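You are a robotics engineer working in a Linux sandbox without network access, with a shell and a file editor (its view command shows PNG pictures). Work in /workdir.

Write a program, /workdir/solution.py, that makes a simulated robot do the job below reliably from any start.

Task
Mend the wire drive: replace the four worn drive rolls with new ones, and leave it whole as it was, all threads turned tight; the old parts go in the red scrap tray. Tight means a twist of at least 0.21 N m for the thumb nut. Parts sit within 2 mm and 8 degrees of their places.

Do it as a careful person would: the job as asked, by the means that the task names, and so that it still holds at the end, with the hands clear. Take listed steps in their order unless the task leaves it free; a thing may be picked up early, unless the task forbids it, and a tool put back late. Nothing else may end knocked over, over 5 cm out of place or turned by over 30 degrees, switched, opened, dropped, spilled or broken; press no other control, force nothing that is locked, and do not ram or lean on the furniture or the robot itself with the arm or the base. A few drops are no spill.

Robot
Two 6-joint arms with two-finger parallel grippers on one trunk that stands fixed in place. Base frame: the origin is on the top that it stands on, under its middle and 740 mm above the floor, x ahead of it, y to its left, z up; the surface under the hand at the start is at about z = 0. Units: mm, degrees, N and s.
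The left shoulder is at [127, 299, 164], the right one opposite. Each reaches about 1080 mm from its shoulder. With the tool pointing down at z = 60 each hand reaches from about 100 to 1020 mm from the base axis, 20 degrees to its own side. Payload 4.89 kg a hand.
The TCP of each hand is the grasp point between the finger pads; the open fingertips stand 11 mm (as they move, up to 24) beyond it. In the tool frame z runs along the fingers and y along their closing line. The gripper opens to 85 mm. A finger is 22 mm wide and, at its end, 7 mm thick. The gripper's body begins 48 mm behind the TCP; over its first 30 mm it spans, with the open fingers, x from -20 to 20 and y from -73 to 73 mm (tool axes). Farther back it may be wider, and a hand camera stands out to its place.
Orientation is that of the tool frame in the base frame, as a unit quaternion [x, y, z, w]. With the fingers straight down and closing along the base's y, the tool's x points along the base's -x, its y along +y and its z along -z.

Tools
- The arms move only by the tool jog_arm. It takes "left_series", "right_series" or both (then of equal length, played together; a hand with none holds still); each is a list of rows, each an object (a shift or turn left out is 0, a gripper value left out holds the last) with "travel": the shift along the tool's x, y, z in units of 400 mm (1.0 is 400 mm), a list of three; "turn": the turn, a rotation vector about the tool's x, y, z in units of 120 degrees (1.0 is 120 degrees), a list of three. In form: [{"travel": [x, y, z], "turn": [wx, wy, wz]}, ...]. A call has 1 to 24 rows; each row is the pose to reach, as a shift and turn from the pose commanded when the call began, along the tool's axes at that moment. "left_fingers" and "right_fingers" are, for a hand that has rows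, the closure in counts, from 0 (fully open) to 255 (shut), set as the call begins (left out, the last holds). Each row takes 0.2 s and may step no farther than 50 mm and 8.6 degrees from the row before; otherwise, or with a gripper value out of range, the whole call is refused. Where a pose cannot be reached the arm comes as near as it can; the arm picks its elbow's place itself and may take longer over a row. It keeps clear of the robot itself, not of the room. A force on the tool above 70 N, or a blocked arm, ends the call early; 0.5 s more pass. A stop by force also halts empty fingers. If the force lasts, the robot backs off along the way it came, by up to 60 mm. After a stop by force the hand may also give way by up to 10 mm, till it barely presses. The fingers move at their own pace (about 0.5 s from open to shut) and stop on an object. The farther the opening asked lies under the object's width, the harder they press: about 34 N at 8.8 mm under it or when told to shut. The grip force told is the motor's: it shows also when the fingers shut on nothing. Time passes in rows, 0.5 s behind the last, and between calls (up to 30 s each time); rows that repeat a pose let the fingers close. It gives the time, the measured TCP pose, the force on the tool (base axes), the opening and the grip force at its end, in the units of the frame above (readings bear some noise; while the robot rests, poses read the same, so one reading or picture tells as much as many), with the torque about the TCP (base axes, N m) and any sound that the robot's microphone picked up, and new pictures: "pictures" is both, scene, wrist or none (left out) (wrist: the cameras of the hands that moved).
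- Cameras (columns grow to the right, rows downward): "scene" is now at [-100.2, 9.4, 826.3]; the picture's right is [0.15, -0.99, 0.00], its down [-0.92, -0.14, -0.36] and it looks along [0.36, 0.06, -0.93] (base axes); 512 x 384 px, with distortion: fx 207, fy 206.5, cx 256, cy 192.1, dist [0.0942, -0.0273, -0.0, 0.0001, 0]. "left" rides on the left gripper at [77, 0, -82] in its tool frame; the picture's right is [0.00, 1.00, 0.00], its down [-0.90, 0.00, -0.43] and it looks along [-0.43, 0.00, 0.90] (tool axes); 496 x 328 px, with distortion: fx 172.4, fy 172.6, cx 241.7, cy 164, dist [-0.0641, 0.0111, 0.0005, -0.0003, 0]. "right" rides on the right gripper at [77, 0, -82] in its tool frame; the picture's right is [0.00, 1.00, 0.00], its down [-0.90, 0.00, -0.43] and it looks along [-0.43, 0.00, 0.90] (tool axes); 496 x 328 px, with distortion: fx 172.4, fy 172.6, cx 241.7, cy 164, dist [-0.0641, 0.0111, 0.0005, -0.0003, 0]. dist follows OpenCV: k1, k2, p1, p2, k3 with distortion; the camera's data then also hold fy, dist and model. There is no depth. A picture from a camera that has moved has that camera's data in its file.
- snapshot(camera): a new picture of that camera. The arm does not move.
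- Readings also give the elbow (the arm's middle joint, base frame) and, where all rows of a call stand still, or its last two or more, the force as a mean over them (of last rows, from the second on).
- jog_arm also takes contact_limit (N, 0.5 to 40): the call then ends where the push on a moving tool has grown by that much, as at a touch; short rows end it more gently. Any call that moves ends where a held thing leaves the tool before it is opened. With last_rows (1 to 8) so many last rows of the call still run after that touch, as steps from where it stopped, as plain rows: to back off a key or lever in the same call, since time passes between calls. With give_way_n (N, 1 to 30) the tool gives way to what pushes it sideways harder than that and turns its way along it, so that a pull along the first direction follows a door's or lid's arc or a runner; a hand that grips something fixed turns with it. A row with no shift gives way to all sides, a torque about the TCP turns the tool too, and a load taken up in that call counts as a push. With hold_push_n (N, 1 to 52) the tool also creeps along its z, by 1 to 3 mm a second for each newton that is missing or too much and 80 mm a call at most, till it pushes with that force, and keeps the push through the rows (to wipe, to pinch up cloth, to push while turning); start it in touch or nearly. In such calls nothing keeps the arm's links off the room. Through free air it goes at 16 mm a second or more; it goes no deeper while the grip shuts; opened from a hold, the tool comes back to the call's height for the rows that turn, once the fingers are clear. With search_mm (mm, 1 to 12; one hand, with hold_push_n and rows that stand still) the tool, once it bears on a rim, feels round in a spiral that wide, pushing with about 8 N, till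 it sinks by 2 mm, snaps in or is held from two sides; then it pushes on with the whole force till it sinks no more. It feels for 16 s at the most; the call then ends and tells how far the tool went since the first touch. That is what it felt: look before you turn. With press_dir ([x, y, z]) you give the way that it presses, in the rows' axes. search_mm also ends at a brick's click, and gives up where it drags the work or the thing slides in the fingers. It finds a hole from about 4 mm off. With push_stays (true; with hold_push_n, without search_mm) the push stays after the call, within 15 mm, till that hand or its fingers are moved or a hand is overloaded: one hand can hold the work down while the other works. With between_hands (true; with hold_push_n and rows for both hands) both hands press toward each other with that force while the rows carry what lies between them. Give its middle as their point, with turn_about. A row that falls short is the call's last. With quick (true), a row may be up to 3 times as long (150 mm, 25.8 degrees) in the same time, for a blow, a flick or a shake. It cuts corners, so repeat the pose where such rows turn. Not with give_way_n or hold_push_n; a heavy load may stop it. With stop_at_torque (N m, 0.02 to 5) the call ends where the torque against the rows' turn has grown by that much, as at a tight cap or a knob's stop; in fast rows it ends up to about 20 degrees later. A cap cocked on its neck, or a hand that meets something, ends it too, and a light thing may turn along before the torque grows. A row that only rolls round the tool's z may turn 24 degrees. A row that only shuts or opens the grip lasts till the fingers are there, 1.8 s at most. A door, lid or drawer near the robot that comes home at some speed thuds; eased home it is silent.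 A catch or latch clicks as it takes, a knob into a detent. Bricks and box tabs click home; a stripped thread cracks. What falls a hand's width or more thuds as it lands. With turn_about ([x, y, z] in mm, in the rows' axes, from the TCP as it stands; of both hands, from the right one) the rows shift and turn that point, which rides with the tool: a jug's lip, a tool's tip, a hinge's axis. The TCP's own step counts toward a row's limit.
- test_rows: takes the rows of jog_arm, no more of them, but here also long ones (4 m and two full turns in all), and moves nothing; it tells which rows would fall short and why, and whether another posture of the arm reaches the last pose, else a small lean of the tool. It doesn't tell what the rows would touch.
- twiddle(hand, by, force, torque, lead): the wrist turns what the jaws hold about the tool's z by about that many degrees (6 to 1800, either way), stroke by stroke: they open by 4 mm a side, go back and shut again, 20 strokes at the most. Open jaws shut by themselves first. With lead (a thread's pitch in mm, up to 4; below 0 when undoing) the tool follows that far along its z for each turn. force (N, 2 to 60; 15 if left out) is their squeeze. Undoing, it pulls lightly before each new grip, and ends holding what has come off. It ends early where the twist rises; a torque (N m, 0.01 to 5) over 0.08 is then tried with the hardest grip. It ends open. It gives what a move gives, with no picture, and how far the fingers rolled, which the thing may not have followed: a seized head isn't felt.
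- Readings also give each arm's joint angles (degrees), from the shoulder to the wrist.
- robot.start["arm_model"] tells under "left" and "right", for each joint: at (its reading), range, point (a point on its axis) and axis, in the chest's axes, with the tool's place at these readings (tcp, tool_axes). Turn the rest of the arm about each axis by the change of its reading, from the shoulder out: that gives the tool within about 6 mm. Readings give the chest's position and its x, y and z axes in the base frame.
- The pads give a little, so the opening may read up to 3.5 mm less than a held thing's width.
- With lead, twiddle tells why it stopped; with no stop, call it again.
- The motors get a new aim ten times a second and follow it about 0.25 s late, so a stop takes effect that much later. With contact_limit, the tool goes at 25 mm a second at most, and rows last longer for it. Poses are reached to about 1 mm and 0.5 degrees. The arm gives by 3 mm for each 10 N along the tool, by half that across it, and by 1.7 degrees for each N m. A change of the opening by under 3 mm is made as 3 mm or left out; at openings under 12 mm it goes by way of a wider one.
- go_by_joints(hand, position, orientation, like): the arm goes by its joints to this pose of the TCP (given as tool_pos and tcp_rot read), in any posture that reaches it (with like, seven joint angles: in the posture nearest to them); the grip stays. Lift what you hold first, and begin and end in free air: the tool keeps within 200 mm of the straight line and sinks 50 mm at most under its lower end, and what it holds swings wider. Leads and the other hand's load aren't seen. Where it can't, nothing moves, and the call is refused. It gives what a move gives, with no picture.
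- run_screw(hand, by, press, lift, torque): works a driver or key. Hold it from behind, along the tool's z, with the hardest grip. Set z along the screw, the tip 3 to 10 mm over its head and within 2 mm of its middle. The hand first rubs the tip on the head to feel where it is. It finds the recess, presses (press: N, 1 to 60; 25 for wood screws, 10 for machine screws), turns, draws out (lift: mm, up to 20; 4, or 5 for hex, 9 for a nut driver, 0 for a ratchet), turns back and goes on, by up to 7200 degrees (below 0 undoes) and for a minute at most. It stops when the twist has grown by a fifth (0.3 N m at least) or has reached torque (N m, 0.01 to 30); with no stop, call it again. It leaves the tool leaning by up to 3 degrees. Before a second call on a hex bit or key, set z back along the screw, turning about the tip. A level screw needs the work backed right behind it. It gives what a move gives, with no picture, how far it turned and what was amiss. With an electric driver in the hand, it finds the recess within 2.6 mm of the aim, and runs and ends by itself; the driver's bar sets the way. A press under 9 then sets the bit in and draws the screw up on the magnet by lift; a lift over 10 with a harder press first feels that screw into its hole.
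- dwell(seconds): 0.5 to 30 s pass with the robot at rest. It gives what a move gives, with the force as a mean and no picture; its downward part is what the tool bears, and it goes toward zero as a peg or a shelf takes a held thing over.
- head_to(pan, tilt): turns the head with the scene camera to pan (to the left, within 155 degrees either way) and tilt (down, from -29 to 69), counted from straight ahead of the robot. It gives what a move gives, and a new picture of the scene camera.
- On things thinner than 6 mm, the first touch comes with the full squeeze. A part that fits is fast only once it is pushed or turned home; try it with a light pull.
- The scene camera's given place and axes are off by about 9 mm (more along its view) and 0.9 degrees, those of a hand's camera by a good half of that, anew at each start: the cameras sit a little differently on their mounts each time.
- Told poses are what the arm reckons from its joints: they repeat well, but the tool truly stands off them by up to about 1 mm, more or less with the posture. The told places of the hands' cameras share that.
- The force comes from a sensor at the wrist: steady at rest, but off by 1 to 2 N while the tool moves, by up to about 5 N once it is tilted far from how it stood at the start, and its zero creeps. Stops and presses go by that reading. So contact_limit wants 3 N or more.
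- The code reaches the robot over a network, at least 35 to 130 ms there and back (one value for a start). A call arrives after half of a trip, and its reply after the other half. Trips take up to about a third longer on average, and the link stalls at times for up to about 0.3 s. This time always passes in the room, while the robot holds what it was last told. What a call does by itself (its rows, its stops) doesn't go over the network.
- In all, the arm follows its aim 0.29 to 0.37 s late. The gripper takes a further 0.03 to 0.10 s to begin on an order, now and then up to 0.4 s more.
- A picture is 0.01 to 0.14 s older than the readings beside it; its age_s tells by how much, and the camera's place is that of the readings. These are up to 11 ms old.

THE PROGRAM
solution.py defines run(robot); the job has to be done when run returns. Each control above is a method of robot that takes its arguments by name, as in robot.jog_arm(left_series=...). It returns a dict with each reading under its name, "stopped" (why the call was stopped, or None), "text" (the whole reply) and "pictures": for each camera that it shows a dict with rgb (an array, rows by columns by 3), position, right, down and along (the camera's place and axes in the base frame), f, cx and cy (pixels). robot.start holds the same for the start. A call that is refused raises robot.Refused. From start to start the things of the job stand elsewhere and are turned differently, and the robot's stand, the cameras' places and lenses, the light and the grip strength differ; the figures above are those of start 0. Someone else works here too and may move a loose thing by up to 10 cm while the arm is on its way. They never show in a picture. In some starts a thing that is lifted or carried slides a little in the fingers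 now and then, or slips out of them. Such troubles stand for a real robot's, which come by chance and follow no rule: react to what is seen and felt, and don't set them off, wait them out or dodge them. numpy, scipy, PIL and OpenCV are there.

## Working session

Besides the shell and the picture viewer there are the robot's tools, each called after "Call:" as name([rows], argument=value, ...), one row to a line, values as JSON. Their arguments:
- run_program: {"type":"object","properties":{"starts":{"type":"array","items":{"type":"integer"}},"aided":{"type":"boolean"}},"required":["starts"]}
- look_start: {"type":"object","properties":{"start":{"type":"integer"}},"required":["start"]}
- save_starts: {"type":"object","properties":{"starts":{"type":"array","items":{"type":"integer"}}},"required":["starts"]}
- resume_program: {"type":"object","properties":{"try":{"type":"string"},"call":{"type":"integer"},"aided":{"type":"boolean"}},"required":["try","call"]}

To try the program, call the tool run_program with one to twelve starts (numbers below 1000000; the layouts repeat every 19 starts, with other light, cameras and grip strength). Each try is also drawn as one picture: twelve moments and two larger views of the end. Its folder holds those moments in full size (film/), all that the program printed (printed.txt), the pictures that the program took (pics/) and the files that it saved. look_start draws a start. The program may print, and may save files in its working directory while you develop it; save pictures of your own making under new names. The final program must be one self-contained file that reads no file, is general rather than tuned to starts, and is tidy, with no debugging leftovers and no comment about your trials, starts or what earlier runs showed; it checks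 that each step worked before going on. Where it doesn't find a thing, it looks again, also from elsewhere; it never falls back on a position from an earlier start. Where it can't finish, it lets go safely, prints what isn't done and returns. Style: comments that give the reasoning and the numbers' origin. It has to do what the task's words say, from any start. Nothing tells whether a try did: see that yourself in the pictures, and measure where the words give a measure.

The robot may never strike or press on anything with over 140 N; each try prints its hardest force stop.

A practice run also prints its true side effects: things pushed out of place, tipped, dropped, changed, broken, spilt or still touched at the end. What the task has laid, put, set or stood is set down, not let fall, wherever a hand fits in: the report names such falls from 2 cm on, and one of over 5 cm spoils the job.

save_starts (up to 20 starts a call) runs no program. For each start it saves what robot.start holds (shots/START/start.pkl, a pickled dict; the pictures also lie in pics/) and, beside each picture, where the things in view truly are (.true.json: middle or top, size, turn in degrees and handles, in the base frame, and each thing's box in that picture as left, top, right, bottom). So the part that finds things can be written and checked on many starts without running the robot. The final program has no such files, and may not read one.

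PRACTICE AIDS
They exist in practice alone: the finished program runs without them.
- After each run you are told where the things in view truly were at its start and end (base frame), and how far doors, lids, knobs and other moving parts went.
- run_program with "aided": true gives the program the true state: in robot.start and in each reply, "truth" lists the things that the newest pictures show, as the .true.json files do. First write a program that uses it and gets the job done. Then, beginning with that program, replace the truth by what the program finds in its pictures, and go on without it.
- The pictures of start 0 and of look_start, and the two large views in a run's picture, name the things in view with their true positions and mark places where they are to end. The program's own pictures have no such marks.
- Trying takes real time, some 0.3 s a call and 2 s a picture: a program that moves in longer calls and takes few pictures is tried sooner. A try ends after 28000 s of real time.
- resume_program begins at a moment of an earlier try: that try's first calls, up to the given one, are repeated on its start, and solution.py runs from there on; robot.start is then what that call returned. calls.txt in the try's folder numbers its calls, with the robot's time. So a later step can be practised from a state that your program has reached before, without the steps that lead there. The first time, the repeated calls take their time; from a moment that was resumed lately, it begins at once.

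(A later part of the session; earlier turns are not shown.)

Call:
run_program(starts=[105,106,107,108,109,110,111,112,113,114,115,116])

```text
start 105: the program ran to its end; ended at 1252 s after 499 calls; force stops 0; side effects: none; picture: runs/036_start105/film.png
truly, at the start (base frame, mm): new drive roll middle [199.0, 80.0, 6.0], turned -41.0 degrees; new drive roll middle [96.0, 251.0, 6.0], turned -46.0 degrees; new drive roll middle [323.0, 367.0, 6.0], turned 45.0 degrees; new drive roll middle [462.0, 157.0, 6.0], turned -119.0 degrees; keeper plate middle [300.0, 70.0, 91.0], turned -90.0 degrees; thumb nut middle [300.0, 162.0, 104.0], turned -90.0 degrees; thumb nut middle [300.0, -22.0, 104.0], turned -90.0 degrees; worn drive roll middle [279.0, 108.0, 80.0], turned -90.0 degrees; worn drive roll middle [279.0, 32.0, 80.0], turned -90.0 degrees; red scrap tray top [282.0, -153.0, 4.0], turned -82.0 degrees; leaflet middle [615.0, 118.0, 133.0], turned -93.0 degrees; corner block middle [482.0, -355.0, 22.0], turned -90.0 degrees; red scrap tray middle [282.0, -153.0, 15.0], turned -82.0 degrees; corner block middle [377.0, -355.0, 22.0], turned -90.0 degrees
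truly, at the end (base frame, mm): new drive roll middle [321.0, 108.0, 80.0], turned -31.0 degrees; new drive roll middle [320.0, 32.0, 80.0], turned -29.0 degrees; new drive roll middle [279.0, 32.0, 80.0], turned 29.0 degrees; new drive roll middle [280.0, 108.0, 80.0], turned -90.0 degrees; keeper plate middle [300.0, 71.0, 91.0], turned -90.0 degrees; thumb nut middle [300.0, 162.0, 104.0], turned -76.0 degrees; thumb nut middle [300.0, -22.0, 104.0], turned 24.0 degrees; worn drive roll middle [246.0, -129.0, 10.0], turned -170.0 degrees; worn drive roll middle [310.0, -118.0, 10.0], turned -170.0 degrees; worn drive roll middle [256.0, -185.0, 10.0], turned -170.0 degrees; worn drive roll middle [320.0, -173.0, 10.0], turned -174.0 degrees; red scrap tray top [282.0, -153.0, 4.0], turned -82.0 degrees; red scrap tray middle [282.0, -153.0, 15.0], turned -82.0 degrees; stop pin middle [290.0, -324.0, 30.0], turned 90.0 degrees
Try 1: the right arm stopped in row 10 (right hand): the held thing left the tool.
Done.

start 106: the program ran to its end; ended at 1234 s after 446 calls; force stops 0; side effects: none; picture: runs/036_start106/film.png
truly, at the start (base frame, mm): new drive roll middle [165.0, 7.0, 6.0], turned -178.0 degrees; new drive roll middle [148.0, 234.0, 6.0], turned -163.0 degrees; new drive roll middle [280.0, 196.0, 6.0], turned -97.0 degrees; new drive roll middle [374.0, 197.0, 6.0], turned 115.0 degrees; keeper plate middle [300.0, -30.0, 91.0], turned -90.0 degrees; thumb nut middle [300.0, 62.0, 104.0], turned -90.0 degrees; thumb nut middle [300.0, -122.0, 104.0], turned -90.0 degrees; worn drive roll middle [279.0, 8.0, 80.0], turned -90.0 degrees; worn drive roll middle [279.0, -68.0, 80.0], turned -90.0 degrees; worn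 drive roll middle [320.0, 8.0, 80.0], turned -90.0 degrees; worn drive roll middle [320.0, -68.0, 80.0], turned -90.0 degrees; red scrap tray top [223.0, -244.0, 4.0], turned -72.0 degrees; corner block middle [482.0, -455.0, 22.0], turned -90.0 degrees; corner block middle [482.0, -560.0, 22.0], turned -90.0 degrees; corner block middle [377.0, -455.0, 22.0], turned -90.0 degrees; leaflet middle [590.0, -93.0, 133.0], turned -97.0 degrees
truly, at the end (base frame, mm): new drive roll middle [321.0, 8.0, 80.0], turned -151.0 degrees; new drive roll middle [280.0, -68.0, 80.0], turned -152.0 degrees; new drive roll middle [280.0, 8.0, 80.0], turned -90.0 degrees; new drive roll middle [321.0, -68.0, 80.0], turned 90.0 degrees; keeper plate middle [300.0, -30.0, 91.0], turned -90.0 degrees; thumb nut middle [300.0, 62.0, 104.0], turned -137.0 degrees; thumb nut middle [300.0, -122.0, 104.0], turned 159.0 degrees; worn drive roll middle [184.0, -228.0, 10.0], turned -160.0 degrees; worn drive roll middle [243.0, -205.0, 10.0], turned -160.0 degrees; worn drive roll middle [204.0, -284.0, 10.0], turned -160.0 degrees; worn drive roll middle [262.0, -258.0, 10.0], turned -160.0 degrees; red scrap tray top [223.0, -244.0, 4.0], turned -72.0 degrees; leaflet middle [590.0, -93.0, 133.0], turned -97.0 degrees
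Done.

start 107: the program ran to its end; ended at 1343 s after 517 calls; force stops 0; side effects: none; picture: runs/036_start107/film.png
truly, at the start (base frame, mm): new drive roll middle [370.0, 318.0, 6.0], turned -104.0 degrees; new drive roll middle [292.0, 282.0, 6.0], turned 80.0 degrees; new drive roll middle [114.0, 82.0, 6.0], turned -23.0 degrees; keeper plate middle [250.0, 70.0, 91.0], turned -90.0 degrees; thumb nut middle [250.0, 162.0, 104.0], turned -90.0 degrees; thumb nut middle [250.0, -22.0, 104.0], turned -90.0 degrees; worn drive roll middle [229.0, 108.0, 80.0], turned -90.0 degrees; worn drive roll middle [229.0, 32.0, 80.0], turned -90.0 degrees; worn drive roll middle [270.0, 108.0, 80.0], turned -90.0 degrees; worn drive roll middle [270.0, 32.0, 80.0], turned -90.0 degrees; red scrap tray top [204.0, -170.0, 4.0], turned -100.0 degrees; leaflet middle [547.0, 177.0, 133.0], turned -98.0 degrees; corner block middle [432.0, -355.0, 22.0], turned -90.0 degrees
truly, at the end (base frame, mm): new drive roll middle [230.0, 108.0, 80.0], turned 31.0 degrees; new drive roll middle [271.0, 32.0, 80.0], turned -89.0 degrees; new drive roll middle [229.0, 32.0, 80.0], turned 90.0 degrees; new drive roll middle [271.0, 108.0, 80.0], turned -30.0 degrees; keeper plate middle [250.0, 70.0, 91.0], turned -90.0 degrees; thumb nut middle [250.0, 162.0, 104.0], turned -80.0 degrees; thumb nut middle [250.0, -22.0, 104.0], turned -77.0 degrees; worn drive roll middle [240.0, -148.0, 10.0], turned -10.0 degrees; worn drive roll middle [177.0, -137.0, 10.0], turned -10.0 degrees; worn drive roll middle [166.0, -194.0, 10.0], turned 170.0 degrees; worn drive roll middle [230.0, -204.0, 10.0], turned -10.0 degrees; red scrap tray top [204.0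, -170.0, 4.0], turned -100.0 degrees; red scrap tray middle [204.0, -170.0, 15.0], turned -100.0 degrees
Done.

start 108: the program ran to its end; ended at 1285 s after 535 calls; force stops 0; side effects: none; picture: runs/036_start108/film.png
truly, at the start (base frame, mm): new drive roll middle [214.0, 310.0, 6.0], turned -86.0 degrees; new drive roll middle [122.0, 219.0, 6.0], turned -159.0 degrees; new drive roll middle [230.0, 413.0, 6.0], turned -149.0 degrees; new drive roll middle [104.0, 298.0, 6.0], turned 170.0 degrees; keeper plate middle [250.0, 120.0, 91.0], turned -90.0 degrees; thumb nut middle [250.0, 212.0, 104.0], turned -90.0 degrees; thumb nut middle [250.0, 28.0, 104.0], turned -90.0 degrees; worn drive roll middle [229.0, 158.0, 80.0], turned -90.0 degrees; worn drive roll middle [229.0, 82.0, 80.0], turned -90.0 degrees; worn drive roll middle [270.0, 158.0, 80.0], turned -90.0 degrees; worn drive roll middle [270.0, 82.0, 80.0], turned -90.0 degrees; red scrap tray top [284.0, -131.0, 4.0], turned -117.0 degrees; leaflet middle [561.0, 245.0, 133.0], turned -94.0 degrees; red scrap tray middle [284.0, -131.0, 15.0], turned -117.0 degrees
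truly, at the end (base frame, mm): new drive roll middle [230.0, 158.0, 80.0], turned -91.0 degrees; new drive roll middle [271.0, 158.0, 80.0], turned -152.0 degrees; new drive roll middle [230.0, 82.0, 80.0], turned -152.0 degrees; new drive roll middle [270.0, 82.0, 80.0], turned -91.0 degrees; keeper plate middle [250.0, 120.0, 91.0], turned -90.0 degrees; thumb nut middle [250.0, 212.0, 104.0], turned -137.0 degrees; thumb nut middle [250.0, 28.0, 104.0], turned -28.0 degrees; worn drive roll middle [301.0, -172.0, 10.0], turned -25.0 degrees; worn drive roll middle [242.0, -144.0, 10.0], turned -25.0 degrees; worn drive roll middle [324.0, -120.0, 10.0], turned -25.0 degrees; worn drive roll middle [267.0, -92.0, 10.0], turned -25.0 degrees; red scrap tray top [284.0, -131.0, 4.0], turned -117.0 degrees; red scrap tray middle [284.0, -131.0, 15.0], turned -117.0 degrees; stop pin middle [240.0, -274.0, 30.0], turned 90.0 degrees; corner block middle [327.0, -305.0, 22.0], turned -90.0 degrees
Done.

start 109: the program ran to its end; ended at 1220 s after 442 calls; force stops 0; side effects: none; picture: runs/036_start109/film.png
truly, at the start (base frame, mm): new drive roll middle [147.0, 232.0, 6.0], turned -168.0 degrees; new drive roll middle [386.0, 301.0, 6.0], turned 144.0 degrees; new drive roll middle [499.0, 265.0, 6.0], turned -46.0 degrees; keeper plate middle [300.0, 70.0, 91.0], turned -90.0 degrees; thumb nut middle [300.0, 162.0, 104.0], turned -90.0 degrees; thumb nut middle [300.0, -22.0, 104.0], turned -90.0 degrees; worn drive roll middle [279.0, 108.0, 80.0], turned -90.0 degrees; worn drive roll middle [279.0, 32.0, 80.0], turned -90.0 degrees; red scrap tray top [260.0, -192.0, 4.0], turned -74.0 degrees; leaflet middle [627.0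, 3.0, 133.0], turned -88.0 degrees; corner block middle [482.0, -355.0, 22.0], turned -90.0 degrees; corner block middle [377.0, -355.0, 22.0], turned -90.0 degrees; red scrap tray middle [260.0, -192.0, 15.0], turned -74.0 degrees
truly, at the end (base frame, mm): new drive roll middle [280.0, 108.0, 80.0], turned -153.0 degrees; new drive roll middle [279.0, 32.0, 80.0], turned -151.0 degrees; new drive roll middle [320.0, 108.0, 80.0], turned 150.0 degrees; new drive roll middle [320.0, 32.0, 80.0], turned -28.0 degrees; keeper plate middle [300.0, 70.0, 91.0], turned -90.0 degrees; thumb nut middle [300.0, 162.0, 104.0], turned -140.0 degrees; thumb nut middle [300.0, -22.0, 104.0], turned 154.0 degrees; worn drive roll middle [221.0, -171.0, 10.0], turned -165.0 degrees; worn drive roll middle [283.0, -155.0, 10.0], turned -165.0 degrees; worn drive roll middle [235.0, -226.0, 10.0], turned -165.0 degrees; worn drive roll middle [297.0, -209.0, 10.0], turned -165.0 degrees; red scrap tray top [260.0, -192.0, 4.0], turned -74.0 degrees; leaflet middle [627.0, 3.0, 133.0], turned -88.0 degrees; red scrap tray middle [260.0, -192.0, 15.0], turned -74.0 degrees
Done.

start 110: the program ran to its end; ended at 1390 s after 593 calls; force stops 0; side effects: none; picture: runs/036_start110/film.png
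truly, at the start (base frame, mm): new drive roll middle [514.0, 221.0, 6.0], turned -81.0 degrees; new drive roll middle [388.0, 251.0, 6.0], turned 163.0 degrees; new drive roll middle [142.0, -62.0, 6.0], turned -96.0 degrees; new drive roll middle [350.0, 142.0, 6.0], turned 151.0 degrees; keeper plate middle [300.0, -30.0, 91.0], turned -90.0 degrees; thumb nut middle [300.0, 62.0, 104.0], turned -90.0 degrees; thumb nut middle [300.0, -122.0, 104.0], turned -90.0 degrees; worn drive roll middle [279.0, 8.0, 80.0], turned -90.0 degrees; worn drive roll middle [279.0, -68.0, 80.0], turned -90.0 degrees; worn drive roll middle [320.0, 8.0, 80.0], turned -90.0 degrees; worn drive roll middle [320.0, -68.0, 80.0], turned -90.0 degrees; red scrap tray top [329.0, -284.0, 4.0], turned -83.0 degrees; corner block middle [482.0, -455.0, 22.0], turned -90.0 degrees; corner block middle [482.0, -560.0, 22.0], turned -90.0 degrees; leaflet middle [603.0, -71.0, 133.0], turned -89.0 degrees; corner block middle [377.0, -455.0, 22.0], turned -90.0 degrees
truly, at the end (base frame, mm): new drive roll middle [279.0, -68.0, 80.0], turned -89.0 degrees; new drive roll middle [321.0, -68.0, 80.0], turned 153.0 degrees; new drive roll middle [321.0, 8.0, 80.0], turned -31.0 degrees; new drive roll middle [280.0, 8.0, 80.0], turned 149.0 degrees; keeper plate middle [300.0, -30.0, 91.0], turned -90.0 degrees; thumb nut middle [300.0, 62.0, 104.0], turned -135.0 degrees; thumb nut middle [300.0, -122.0, 104.0], turned 154.0 degrees; worn drive roll middle [295.0, -259.0, 10.0], turned -175.0 degrees; worn drive roll middle [357.0, -255.0, 10.0], turned -175.0 degrees; worn drive roll middle [298.0, -316.0, 10.0], turned -175.0 degrees; worn drive roll middle [362.0, -309.0, 10.0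], turned -175.0 degrees; red scrap tray top [329.0, -284.0, 4.0], turned -83.0 degrees; leaflet middle [603.0, -71.0, 133.0], turned -89.0 degrees; red scrap tray middle [329.0, -284.0, 15.0], turned -83.0 degrees
Try 1: the right arm stopped in row 5 (right hand): the held thing left the tool.
Try 1: the fingers did not close on the new roll.
Try 1: the right arm stopped in row 4 (right hand): the held thing left the tool.
Done.

start 111: the program ran to its end; ended at 1246 s after 437 calls; force stops 0; side effects: none; picture: runs/036_start111/film.png
truly, at the start (base frame, mm): new drive roll middle [435.0, 352.0, 6.0], turned -33.0 degrees; new drive roll middle [271.0, 245.0, 6.0], turned -165.0 degrees; new drive roll middle [382.0, 210.0, 6.0], turned 175.0 degrees; new drive roll middle [192.0, 241.0, 6.0], turned -36.0 degrees; keeper plate middle [300.0, 20.0, 91.0], turned -90.0 degrees; thumb nut middle [300.0, 112.0, 104.0], turned -90.0 degrees; thumb nut middle [300.0, -72.0, 104.0], turned -90.0 degrees; worn drive roll middle [279.0, 58.0, 80.0], turned -90.0 degrees; worn drive roll middle [279.0, -18.0, 80.0], turned -90.0 degrees; worn drive roll middle [320.0, 58.0, 80.0], turned -90.0 degrees; worn drive roll middle [320.0, -18.0, 80.0], turned -90.0 degrees; red scrap tray top [197.0, -208.0, 4.0], turned -65.0 degrees; leaflet middle [604.0, 28.0, 133.0], turned -91.0 degrees; corner block middle [482.0, -405.0, 22.0], turned -90.0 degrees
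truly, at the end (base frame, mm): new drive roll middle [280.0, -18.0, 80.0], turned -31.0 degrees; new drive roll middle [280.0, 58.0, 80.0], turned -151.0 degrees; new drive roll middle [321.0, 58.0, 80.0], turned 151.0 degrees; new drive roll middle [321.0, -18.0, 80.0], turned -33.0 degrees; keeper plate middle [300.0, 20.0, 91.0], turned -90.0 degrees; thumb nut middle [300.0, 112.0, 104.0], turned -139.0 degrees; thumb nut middle [300.0, -72.0, 104.0], turned 156.0 degrees; worn drive roll middle [157.0, -197.0, 10.0], turned -155.0 degrees; worn drive roll middle [214.0, -168.0, 10.0], turned -155.0 degrees; worn drive roll middle [181.0, -250.0, 10.0], turned -155.0 degrees; worn drive roll middle [237.0, -219.0, 10.0], turned -155.0 degrees; red scrap tray top [197.0, -208.0, 4.0], turned -65.0 degrees; leaflet middle [604.0, 28.0, 133.0], turned -91.0 degrees
Done.

start 112: the program ran to its end; ended at 1257 s after 453 calls; force stops 0; side effects: none; picture: runs/036_start112/film.png
truly, at the start (base frame, mm): new drive roll middle [110.0, 14.0, 6.0], turned -163.0 degrees; new drive roll middle [428.0, 247.0, 6.0], turned 103.0 degrees; new drive roll middle [308.0, 158.0, 6.0], turned -27.0 degrees; new drive roll middle [418.0, 165.0, 6.0], turned 56.0 degrees; keeper plate middle [300.0, -30.0, 91.0], turned -90.0 degrees; thumb nut middle [300.0, 62.0, 104.0], turned -90.0 degrees; thumb nut middle [300.0, -122.0, 104.0], turned -90.0 degrees; worn drive roll middle [279.0, 8.0, 80.0], turned -90.0 degrees; worn drive roll middle [279.0, -68.0, 80.0], turned -90.0 degrees; red scrap tray top [230.0, -249.0, 4.0], turned -86.0 degrees; leaflet middle [589.0, -114.0, 133.0], turned -86.0 degrees; corner block middle [482.0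, -455.0, 22.0], turned -90.0 degrees; corner block middle [377.0, -455.0, 22.0], turned -90.0 degrees; corner block middle [482.0, -560.0, 22.0], turned -90.0 degrees
truly, at the end (base frame, mm): new drive roll middle [279.0, 8.0, 80.0], turned -150.0 degrees; new drive roll middle [279.0, -68.0, 80.0], turned 91.0 degrees; new drive roll middle [321.0, 8.0, 80.0], turned -90.0 degrees; new drive roll middle [321.0, -68.0, 80.0], turned 31.0 degrees; keeper plate middle [300.0, -30.0, 91.0], turned -90.0 degrees; thumb nut middle [300.0, 62.0, 104.0], turned -138.0 degrees; thumb nut middle [300.0, -122.0, 104.0], turned -29.0 degrees; worn drive roll middle [195.0, -224.0, 10.0], turned -175.0 degrees; worn drive roll middle [259.0, -218.0, 10.0], turned -175.0 degrees; worn drive roll middle [200.0, -283.0, 10.0], turned -175.0 degrees; worn drive roll middle [265.0, -274.0, 10.0], turned -175.0 degrees; red scrap tray top [230.0, -249.0, 4.0], turned -86.0 degrees; leaflet middle [589.0, -114.0, 133.0], turned -86.0 degrees
Done.

start 113: the program ran to its end; ended at 1180 s after 447 calls; force stops 0; side effects: none; picture: runs/036_start113/film.png
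truly, at the start (base frame, mm): new drive roll middle [293.0, 262.0, 6.0], turned -63.0 degrees; new drive roll middle [402.0, 180.0, 6.0], turned 146.0 degrees; new drive roll middle [142.0, 169.0, 6.0], turned -30.0 degrees; new drive roll middle [251.0, 187.0, 6.0], turned -16.0 degrees; keeper plate middle [250.0, -80.0, 91.0], turned -90.0 degrees; thumb nut middle [250.0, 12.0, 104.0], turned -90.0 degrees; thumb nut middle [250.0, -172.0, 104.0], turned -90.0 degrees; worn drive roll middle [230.0, -42.0, 80.0], turned -90.0 degrees; worn drive roll middle [230.0, -118.0, 80.0], turned -90.0 degrees; worn drive roll middle [271.0, -42.0, 80.0], turned -90.0 degrees; worn drive roll middle [271.0, -118.0, 80.0], turned -90.0 degrees; red scrap tray top [260.0, -326.0, 4.0], turned -113.0 degrees; leaflet middle [547.0, -111.0, 133.0], turned -90.0 degrees; corner block middle [432.0, -505.0, 22.0], turned -90.0 degrees; corner block middle [327.0, -505.0, 22.0], turned -90.0 degrees; corner block middle [432.0, -610.0, 22.0], turned -90.0 degrees
truly, at the end (base frame, mm): new drive roll middle [230.0, -118.0, 80.0], turned -90.0 degrees; new drive roll middle [271.0, -118.0, 80.0], turned 149.0 degrees; new drive roll middle [230.0, -42.0, 80.0], turned -31.0 degrees; new drive roll middle [271.0, -42.0, 80.0], turned 30.0 degrees; keeper plate middle [250.0, -80.0, 91.0], turned -90.0 degrees; thumb nut middle [250.0, 12.0, 104.0], turned -120.0 degrees; thumb nut middle [250.0, -172.0, 104.0], turned -38.0 degrees; worn drive roll middle [278.0, -365.0, 10.0], turned 155.0 degrees; worn drive roll middle [302.0, -315.0, 10.0], turned -25.0 degrees; worn drive roll middle [219.0, -341.0, 10.0], turned 155.0 degrees; worn drive roll middle [243.0, -288.0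, 10.0], turned 155.0 degrees; red scrap tray top [260.0, -326.0, 4.0], turned -113.0 degrees; leaflet middle [547.0, -111.0, 133.0], turned -90.0 degrees
Done.

start 114: the program ran to its end; ended at 1297 s after 524 calls; force stops 0; side effects: none; picture: runs/036_start114/film.png
truly, at the start (base frame, mm): new drive roll middle [197.0, 342.0, 6.0], turned -4.0 degrees; new drive roll middle [107.0, 124.0, 6.0], turned -97.0 degrees; new drive roll middle [297.0, 377.0, 6.0], turned -66.0 degrees; new drive roll middle [141.0, 250.0, 6.0], turned -27.0 degrees; keeper plate middle [250.0, 120.0, 91.0], turned -90.0 degrees; thumb nut middle [250.0, 212.0, 104.0], turned -90.0 degrees; thumb nut middle [250.0, 28.0, 104.0], turned -90.0 degrees; worn drive roll middle [229.0, 158.0, 80.0], turned -90.0 degrees; worn drive roll middle [229.0, 82.0, 80.0], turned -90.0 degrees; worn drive roll middle [270.0, 158.0, 80.0], turned -90.0 degrees; worn drive roll middle [270.0, 82.0, 80.0], turned -90.0 degrees; red scrap tray top [183.0, -111.0, 4.0], turned -93.0 degrees; leaflet middle [516.0, 205.0, 133.0], turned -95.0 degrees; red scrap tray middle [183.0, -111.0, 15.0], turned -93.0 degrees
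truly, at the end (base frame, mm): new drive roll middle [271.0, 82.0, 80.0], turned 30.0 degrees; new drive roll middle [230.0, 158.0, 80.0], turned -90.0 degrees; new drive roll middle [230.0, 82.0, 80.0], turned -91.0 degrees; new drive roll middle [270.0, 158.0, 80.0], turned -30.0 degrees; keeper plate middle [250.0, 120.0, 91.0], turned -90.0 degrees; thumb nut middle [250.0, 212.0, 104.0], turned -136.0 degrees; thumb nut middle [250.0, 28.0, 104.0], turned 157.0 degrees; worn drive roll middle [213.0, -139.0, 10.0], turned 0.0 degrees; worn drive roll middle [147.0, -137.0, 10.0], turned -5.0 degrees; worn drive roll middle [152.0, -81.0, 10.0], turned -5.0 degrees; worn drive roll middle [214.0, -83.0, 10.0], turned 0.0 degrees; red scrap tray top [183.0, -111.0, 4.0], turned -93.0 degrees; stop pin middle [240.0, -274.0, 30.0], turned 90.0 degrees; red scrap tray middle [183.0, -111.0, 15.0], turned -93.0 degrees; corner block middle [327.0, -305.0, 22.0], turned -90.0 degrees
Done.

start 115: the program ran to its end; ended at 1260 s after 483 calls; force stops 0; side effects: none; picture: runs/036_start115/film.png
truly, at the start (base frame, mm): new drive roll middle [275.0, 242.0, 6.0], turned 112.0 degrees; new drive roll middle [108.0, 80.0, 6.0], turned 176.0 degrees; new drive roll middle [370.0, 340.0, 6.0], turned 108.0 degrees; keeper plate middle [250.0, 70.0, 91.0], turned -90.0 degrees; thumb nut middle [250.0, 162.0, 104.0], turned -90.0 degrees; thumb nut middle [250.0, -22.0, 104.0], turned -90.0 degrees; worn drive roll middle [229.0, 108.0, 80.0], turned -90.0 degrees; worn drive roll middle [229.0, 32.0, 80.0], turned -90.0 degrees; red scrap tray top [199.0, -157.0, 4.0], turned -56.0 degrees; leaflet middle [553.0, 18.0, 133.0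], turned -98.0 degrees
truly, at the end (base frame, mm): new drive roll middle [270.0, 108.0, 80.0], turned -150.0 degrees; new drive roll middle [229.0, 108.0, 80.0], turned 150.0 degrees; new drive roll middle [271.0, 32.0, 80.0], turned 150.0 degrees; new drive roll middle [230.0, 32.0, 80.0], turned 150.0 degrees; keeper plate middle [250.0, 70.0, 91.0], turned -90.0 degrees; thumb nut middle [250.0, 162.0, 104.0], turned -86.0 degrees; thumb nut middle [250.0, -22.0, 104.0], turned 152.0 degrees; worn drive roll middle [157.0, -151.0, 10.0], turned -145.0 degrees; worn drive roll middle [210.0, -114.0, 10.0], turned -145.0 degrees; worn drive roll middle [190.0, -197.0, 10.0], turned -145.0 degrees; worn drive roll middle [243.0, -160.0, 10.0], turned -145.0 degrees; red scrap tray top [199.0, -157.0, 4.0], turned -56.0 degrees; leaflet middle [553.0, 18.0, 133.0], turned -98.0 degrees; red scrap tray middle [199.0, -157.0, 15.0], turned -56.0 degrees
Done.

start 116: the program ran to its end; ended at 1282 s after 448 calls; force stops 0; side effects: none; picture: runs/036_start116/film.png
truly, at the start (base frame, mm): new drive roll middle [198.0, 262.0, 6.0], turned -127.0 degrees; new drive roll middle [450.0, 327.0, 6.0], turned 68.0 degrees; new drive roll middle [287.0, 304.0, 6.0], turned -165.0 degrees; new drive roll middle [179.0, 159.0, 6.0], turned 89.0 degrees; keeper plate middle [300.0, 70.0, 91.0], turned -90.0 degrees; thumb nut middle [300.0, 162.0, 104.0], turned -90.0 degrees; thumb nut middle [300.0, -22.0, 104.0], turned -90.0 degrees; worn drive roll middle [279.0, 108.0, 80.0], turned -90.0 degrees; worn drive roll middle [279.0, 32.0, 80.0], turned -90.0 degrees; worn drive roll middle [320.0, 108.0, 80.0], turned -90.0 degrees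; worn drive roll middle [320.0, 32.0, 80.0], turned -90.0 degrees; red scrap tray top [307.0, -184.0, 4.0], turned -109.0 degrees; leaflet middle [563.0, 4.0, 133.0], turned -85.0 degrees; red scrap tray middle [307.0, -184.0, 15.0], turned -109.0 degrees; corner block middle [482.0, -355.0, 22.0], turned -90.0 degrees
truly, at the end (base frame, mm): new drive roll middle [279.0, 108.0, 80.0], turned -150.0 degrees; new drive roll middle [280.0, 32.0, 80.0], turned 30.0 degrees; new drive roll middle [321.0, 32.0, 80.0], turned -151.0 degrees; new drive roll middle [321.0, 108.0, 80.0], turned 90.0 degrees; keeper plate middle [300.0, 70.0, 91.0], turned -90.0 degrees; thumb nut middle [300.0, 162.0, 104.0], turned 173.0 degrees; thumb nut middle [300.0, -22.0, 104.0], turned -19.0 degrees; worn drive roll middle [328.0, -220.0, 10.0], turned -20.0 degrees; worn drive roll middle [269.0, -198.0, 10.0], turned -16.0 degrees; worn drive roll middle [347.0, -167.0, 10.0], turned -20.0 degrees; worn drive roll middle [287.0, -144.0, 10.0], turned -20.0 degrees; red scrap tray top [307.0, -184.0, 4.0], turned -109.0 degrees; leaflet middle [563.0, 4.0, 133.0], turned -85.0 degrees; red scrap tray middle [307.0, -184.0, 15.0], turned -109.0 degrees
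Done.
```

```bash
cd /workdir && cmp solution.py keep/final_036.py && echo same && wc -l solution.py && python3 -m py_compile solution.py && ls runs | tail -15 && ls runs/036_start110 && grep -n -i -E "open\(|pickle|imwrite|savez|\.save\(|truth|start [0-9]|trial|debug" solution.py | head -20
```

```text
same
1805 solution.py
035_start97
035_start98
035_start99
036_start105
036_start106
036_start107
036_start108
036_start109
036_start110
036_start111
036_start112
036_start113
036_start114
036_start115
036_start116
calls.txt
film
film.png
pics
printed.txt
solution.py
```

```bash
cd /workdir && for d in runs/036_*; do echo "== $d"; cat $d/printed.txt | tail -8; done
```

```text
== runs/036_start105
Try 1: the right arm stopped in row 10 (right hand): the held thing left the tool.
Done.
== runs/036_start106
Done.
== runs/036_start107
Done.
== runs/036_start108
Done.
== runs/036_start109
Done.
== runs/036_start110
Try 1: the right arm stopped in row 5 (right hand): the held thing left the tool.
Try 1: the fingers did not close on the new roll.
Try 1: the right arm stopped in row 4 (right hand): the held thing left the tool.
Done.
== runs/036_start111
Done.
== runs/036_start112
Done.
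== runs/036_start113
Done.
== runs/036_start114
Done.
== runs/036_start115
Done.
== runs/036_start116
Done.
```

View /workdir/runs/036_start110/film.png

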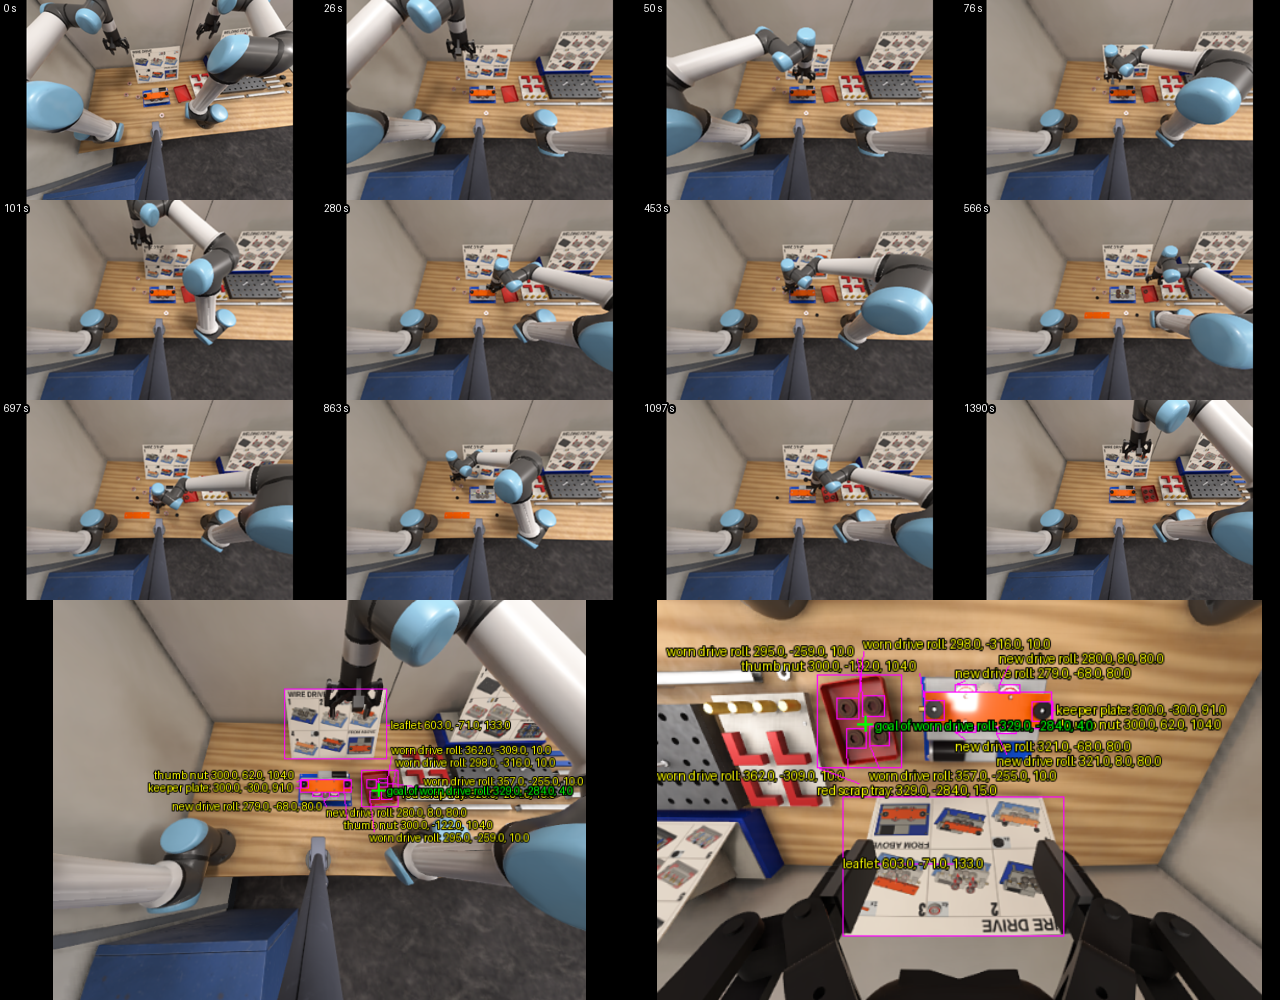

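```bash
cd /workdir && cmp solution.py runs/036_start110/solution.py && echo identical && sed -n 1,60p solution.py && tail -90 solution.py
```

```text
identical
"""Mend the wire drive: nuts off, keeper plate off, worn rolls into the tray, new rolls on, plate and nuts back.

One arm works at a time while the other stands aside. Both hand cameras are first calibrated on the keeper plate,
which also places the drive. Every loose part is looked at just before it is gripped, and measured again in the
fingers before it is fitted. A part that slips out is searched for, picked up however it lies and turned upright,
and the step is begun again. Units are mm, degrees, N and N m, in the robot's base frame.

The layers, from the bottom: View (pictures), Hand (one arm), Room (what is where), Matcher (stray parts),
Mover (clear ways), Handler (gripping and setting down), Job (the steps).
"""
from collections import namedtuple
from contextlib import contextmanager, suppress
from functools import cached_property
from itertools import product

import cv2
import numpy as np
from scipy import ndimage
from scipy.optimize import least_squares
from scipy.spatial.transform import Rotation

# The parts, measured in close pictures. width is what the fingers span, rim the height of the side they press on,
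# opening what they open to round it, and period the turn after which a part fits again (0 where any turn will do).
Kind = namedtuple("Kind", "name length width height rim opening period")
NEW = Kind("new roll", 40., 40., 12., 12., 52., 60)
WORN = Kind("worn roll", 40., 40., 12., 12., 52., 0)
NUT = Kind("thumb nut", 29.5, 29.5, 18., 11., 46., 0)
PLATE = Kind("keeper plate", 216., 56., 8., 8., 67., 180)
TRAY = Kind("scrap tray", 170., 130., 30., 30., 0., 180)
UP = np.array([0., 0., 1.])
# A part: the middle of its top face, the bearing of its length or of a corner of its bore, and where that face looks.
Part = namedtuple("Part", "kind top angle normal", defaults=[UP])
# A pose of the hand: see tool_axes.
Pose = namedtuple("Pose", "pos yaw tilt")
# A part in the fingers: its top in the tool's axes, its angle less the yaw, and the tilt that holds it upright.
Held = namedtuple("Held", "kind offset turn tilt")

# The drive, from the plate's middle: along the plate, across it towards the robot, and up from the bench.
PLATE_TOP = 95.
PLATE_SEAT = (0, 0, PLATE_TOP)
NUT_SEATS = [(along, 0, 113.) for along in (-92, 92)]
ROLL_SEATS = [(along, across, 86.) for along in (-38, 38) for across in (20.5, -20.5)]
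SEATS = {NEW: ROLL_SEATS, WORN: ROLL_SEATS, NUT: NUT_SEATS, PLATE: [PLATE_SEAT]}
# Its base, underside, front legs, deck, motor, gears, wire guides, posts, studs, shafts and pins, as spans.
DRIVE_BOXES = [((-124, 124), (-115, 58), 4), ((-106, 106), (-60, 30), 50), ((-106, -94), (30, 48), 50),
               ((94, 106), (30, 48), 50), ((-110, 110), (-60, 52), (48, 60)), ((-112, 32), (-108, -60), 50),
               ((-60, 60), (-43, 48), (50, 74)), ((-124, 124), (-3, 3), (77, 83))]
DRIVE_BOXES += [((along - half, along + half), (across - half, across + half), top)
                for seats, steps in ((NUT_SEATS, ((12, 87), (4, 106))), (ROLL_SEATS, ((9, 86), (3, 94))))
                for along, across, _ in seats for half, top in steps]
PLATE_CORNERS = np.array([[1, -1], [1, 1], [-1, 1], [-1, -1]]) * [PLATE.length / 2, PLATE.width / 2]
PLATE_HOLES, HOLE_RADIUS = np.array(NUT_SEATS + ROLL_SEATS)[:, :2], 4.2
# The red ring on a new roll, the pitch of the 8 mm studs (M8), and the height of the tray's floor.
RING_RADII, THREAD_PITCH, TRAY_FLOOR = (13.25, 16.25), 1.25, 4.
# The leaflet is an A3 sheet that leans back behind the drive.
LEAFLET_LENGTH, LEAFLET_SLOPE, LEAFLET_LEAN = 420., 298., 27.

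# The arms, from robot.start["arm_model"]: link lengths, and the steps from the wrist to the TCP.
UPPER_ARM, FOREARM, SHOULDER_Z = 425., 392., 164.
WRIST_ASIDE, WRIST_AHEAD, WRIST_DROP = 134., 100., 242.
        """Grip a stray part as it lies. Where that can't be done, or has failed twice, draw it into the open."""
        # A nut that has fallen onto a stud may have caught its thread.
        for seat in NUT_SEATS:
            if part.kind is NUT and self.room.on_seat(middle(part), seat):
                return self.unscrew(seat, part.top[2] - seat[2])
        on_bench = middle(part)[2] < 15 + part.kind.length / 4
        try:
            if on_bench and len(self.failures_at(part.top)) > 1:
                self.failures = []
                raise Trouble(f"the {part.kind.name} lies in a tight corner")
            pose = self.choose_grip(part)
        except Trouble:
            if on_bench:
                self.drag(part)
            raise
        self.go(backed(pose, HOVER), part.kind.opening)
        self.grasp(part, pose)
        self.draw_out(pose, CARRY)

    def back_off(self):
        """After trouble: note whether the part has slipped out, and rise clear of whatever is round the fingers."""
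        hand = self.hand
        hand.read(self.robot.dwell(seconds=1))
        hand.sync()
        if hand.has_lost_hold():
            self.astray = self.end_hold(), hand.pos
        elif hand.held:
            self.astray = None
        if not hand.held:
            hand.fingers(min(hand.width + 8, 85))
        if hand.pos[2] < 170:
            hand.move(backed(hand.aim, 45), 5, contact_limit=15)

    def persist(self, step, *arguments):
        """Do a step; after trouble, back off, fetch what has gone astray, and begin it again."""
        for attempt in range(1, ATTEMPTS + 1):
            try:
                if attempt > 1:
                    self.back_off()
                if self.astray:
                    self.retrieve(attempt)
                return step(*arguments)
            except (Trouble, self.robot.Refused) as trouble:
                print(f"Try {attempt}: {trouble}.")
                if attempt == ATTEMPTS:
                    raise

    def steps(self):
        """The job in its order: what each step is called, and how it is done. Of each pair of rolls the near one
        comes off first and goes on last, so that no roll is carried over another."""
        return [*(("thumb nut off", self.remove, seat) for seat in NUT_SEATS),
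                ("keeper plate off", self.remove, PLATE_SEAT),
                ("look at the shafts", self.read_shafts),
                ("look into the tray", self.check_tray),
                *(("worn roll into the tray", self.scrap, seat) for seat in ROLL_SEATS),
                *(("new roll on", self.fit, NEW, seat) for seat in reversed(ROLL_SEATS)),
                ("look at the new rolls", self.check_rolls),
                ("keeper plate on", self.fit, PLATE, PLATE_SEAT),
                *(("thumb nut on", self.screw_on, seat) for seat in NUT_SEATS),
                ("look into the tray", self.check_tray),
                ("count the worn rolls", self.scrap, ROLL_SEATS[-1]),
                ("stand clear", self.withdraw)]

    def let_go(self):
        """Lower the held part onto whatever is under it, and open the fingers."""
        hand = self.hand
        hand.move(raised(hand.aim, -hand.pos[2]), 4, contact_limit=6)
        self.release()

    def give_up(self):
        """Lay down what is held, on a free spot if there is one, and stand clear."""
        for step in self.back_off, self.put_aside, self.let_go, self.withdraw:
            if self.hand and (self.hand.held or step in (self.back_off, self.withdraw)):
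                with suppress(Trouble, self.robot.Refused):
                    step()


def run(robot):
    job = Job(robot)
    to_do = list(job.steps())
    try:
        job.get_bearings()
        while to_do:
            job.persist(*to_do[0][1:])
            del to_do[0]
        print("Done.")
    except Exception as trouble:
        # Whatever has gone wrong, the hand is not left holding a part.
        job.give_up()
        print(f"Stopped: {trouble}. Not done:", ", ".join(name for name, *_ in to_do))
```

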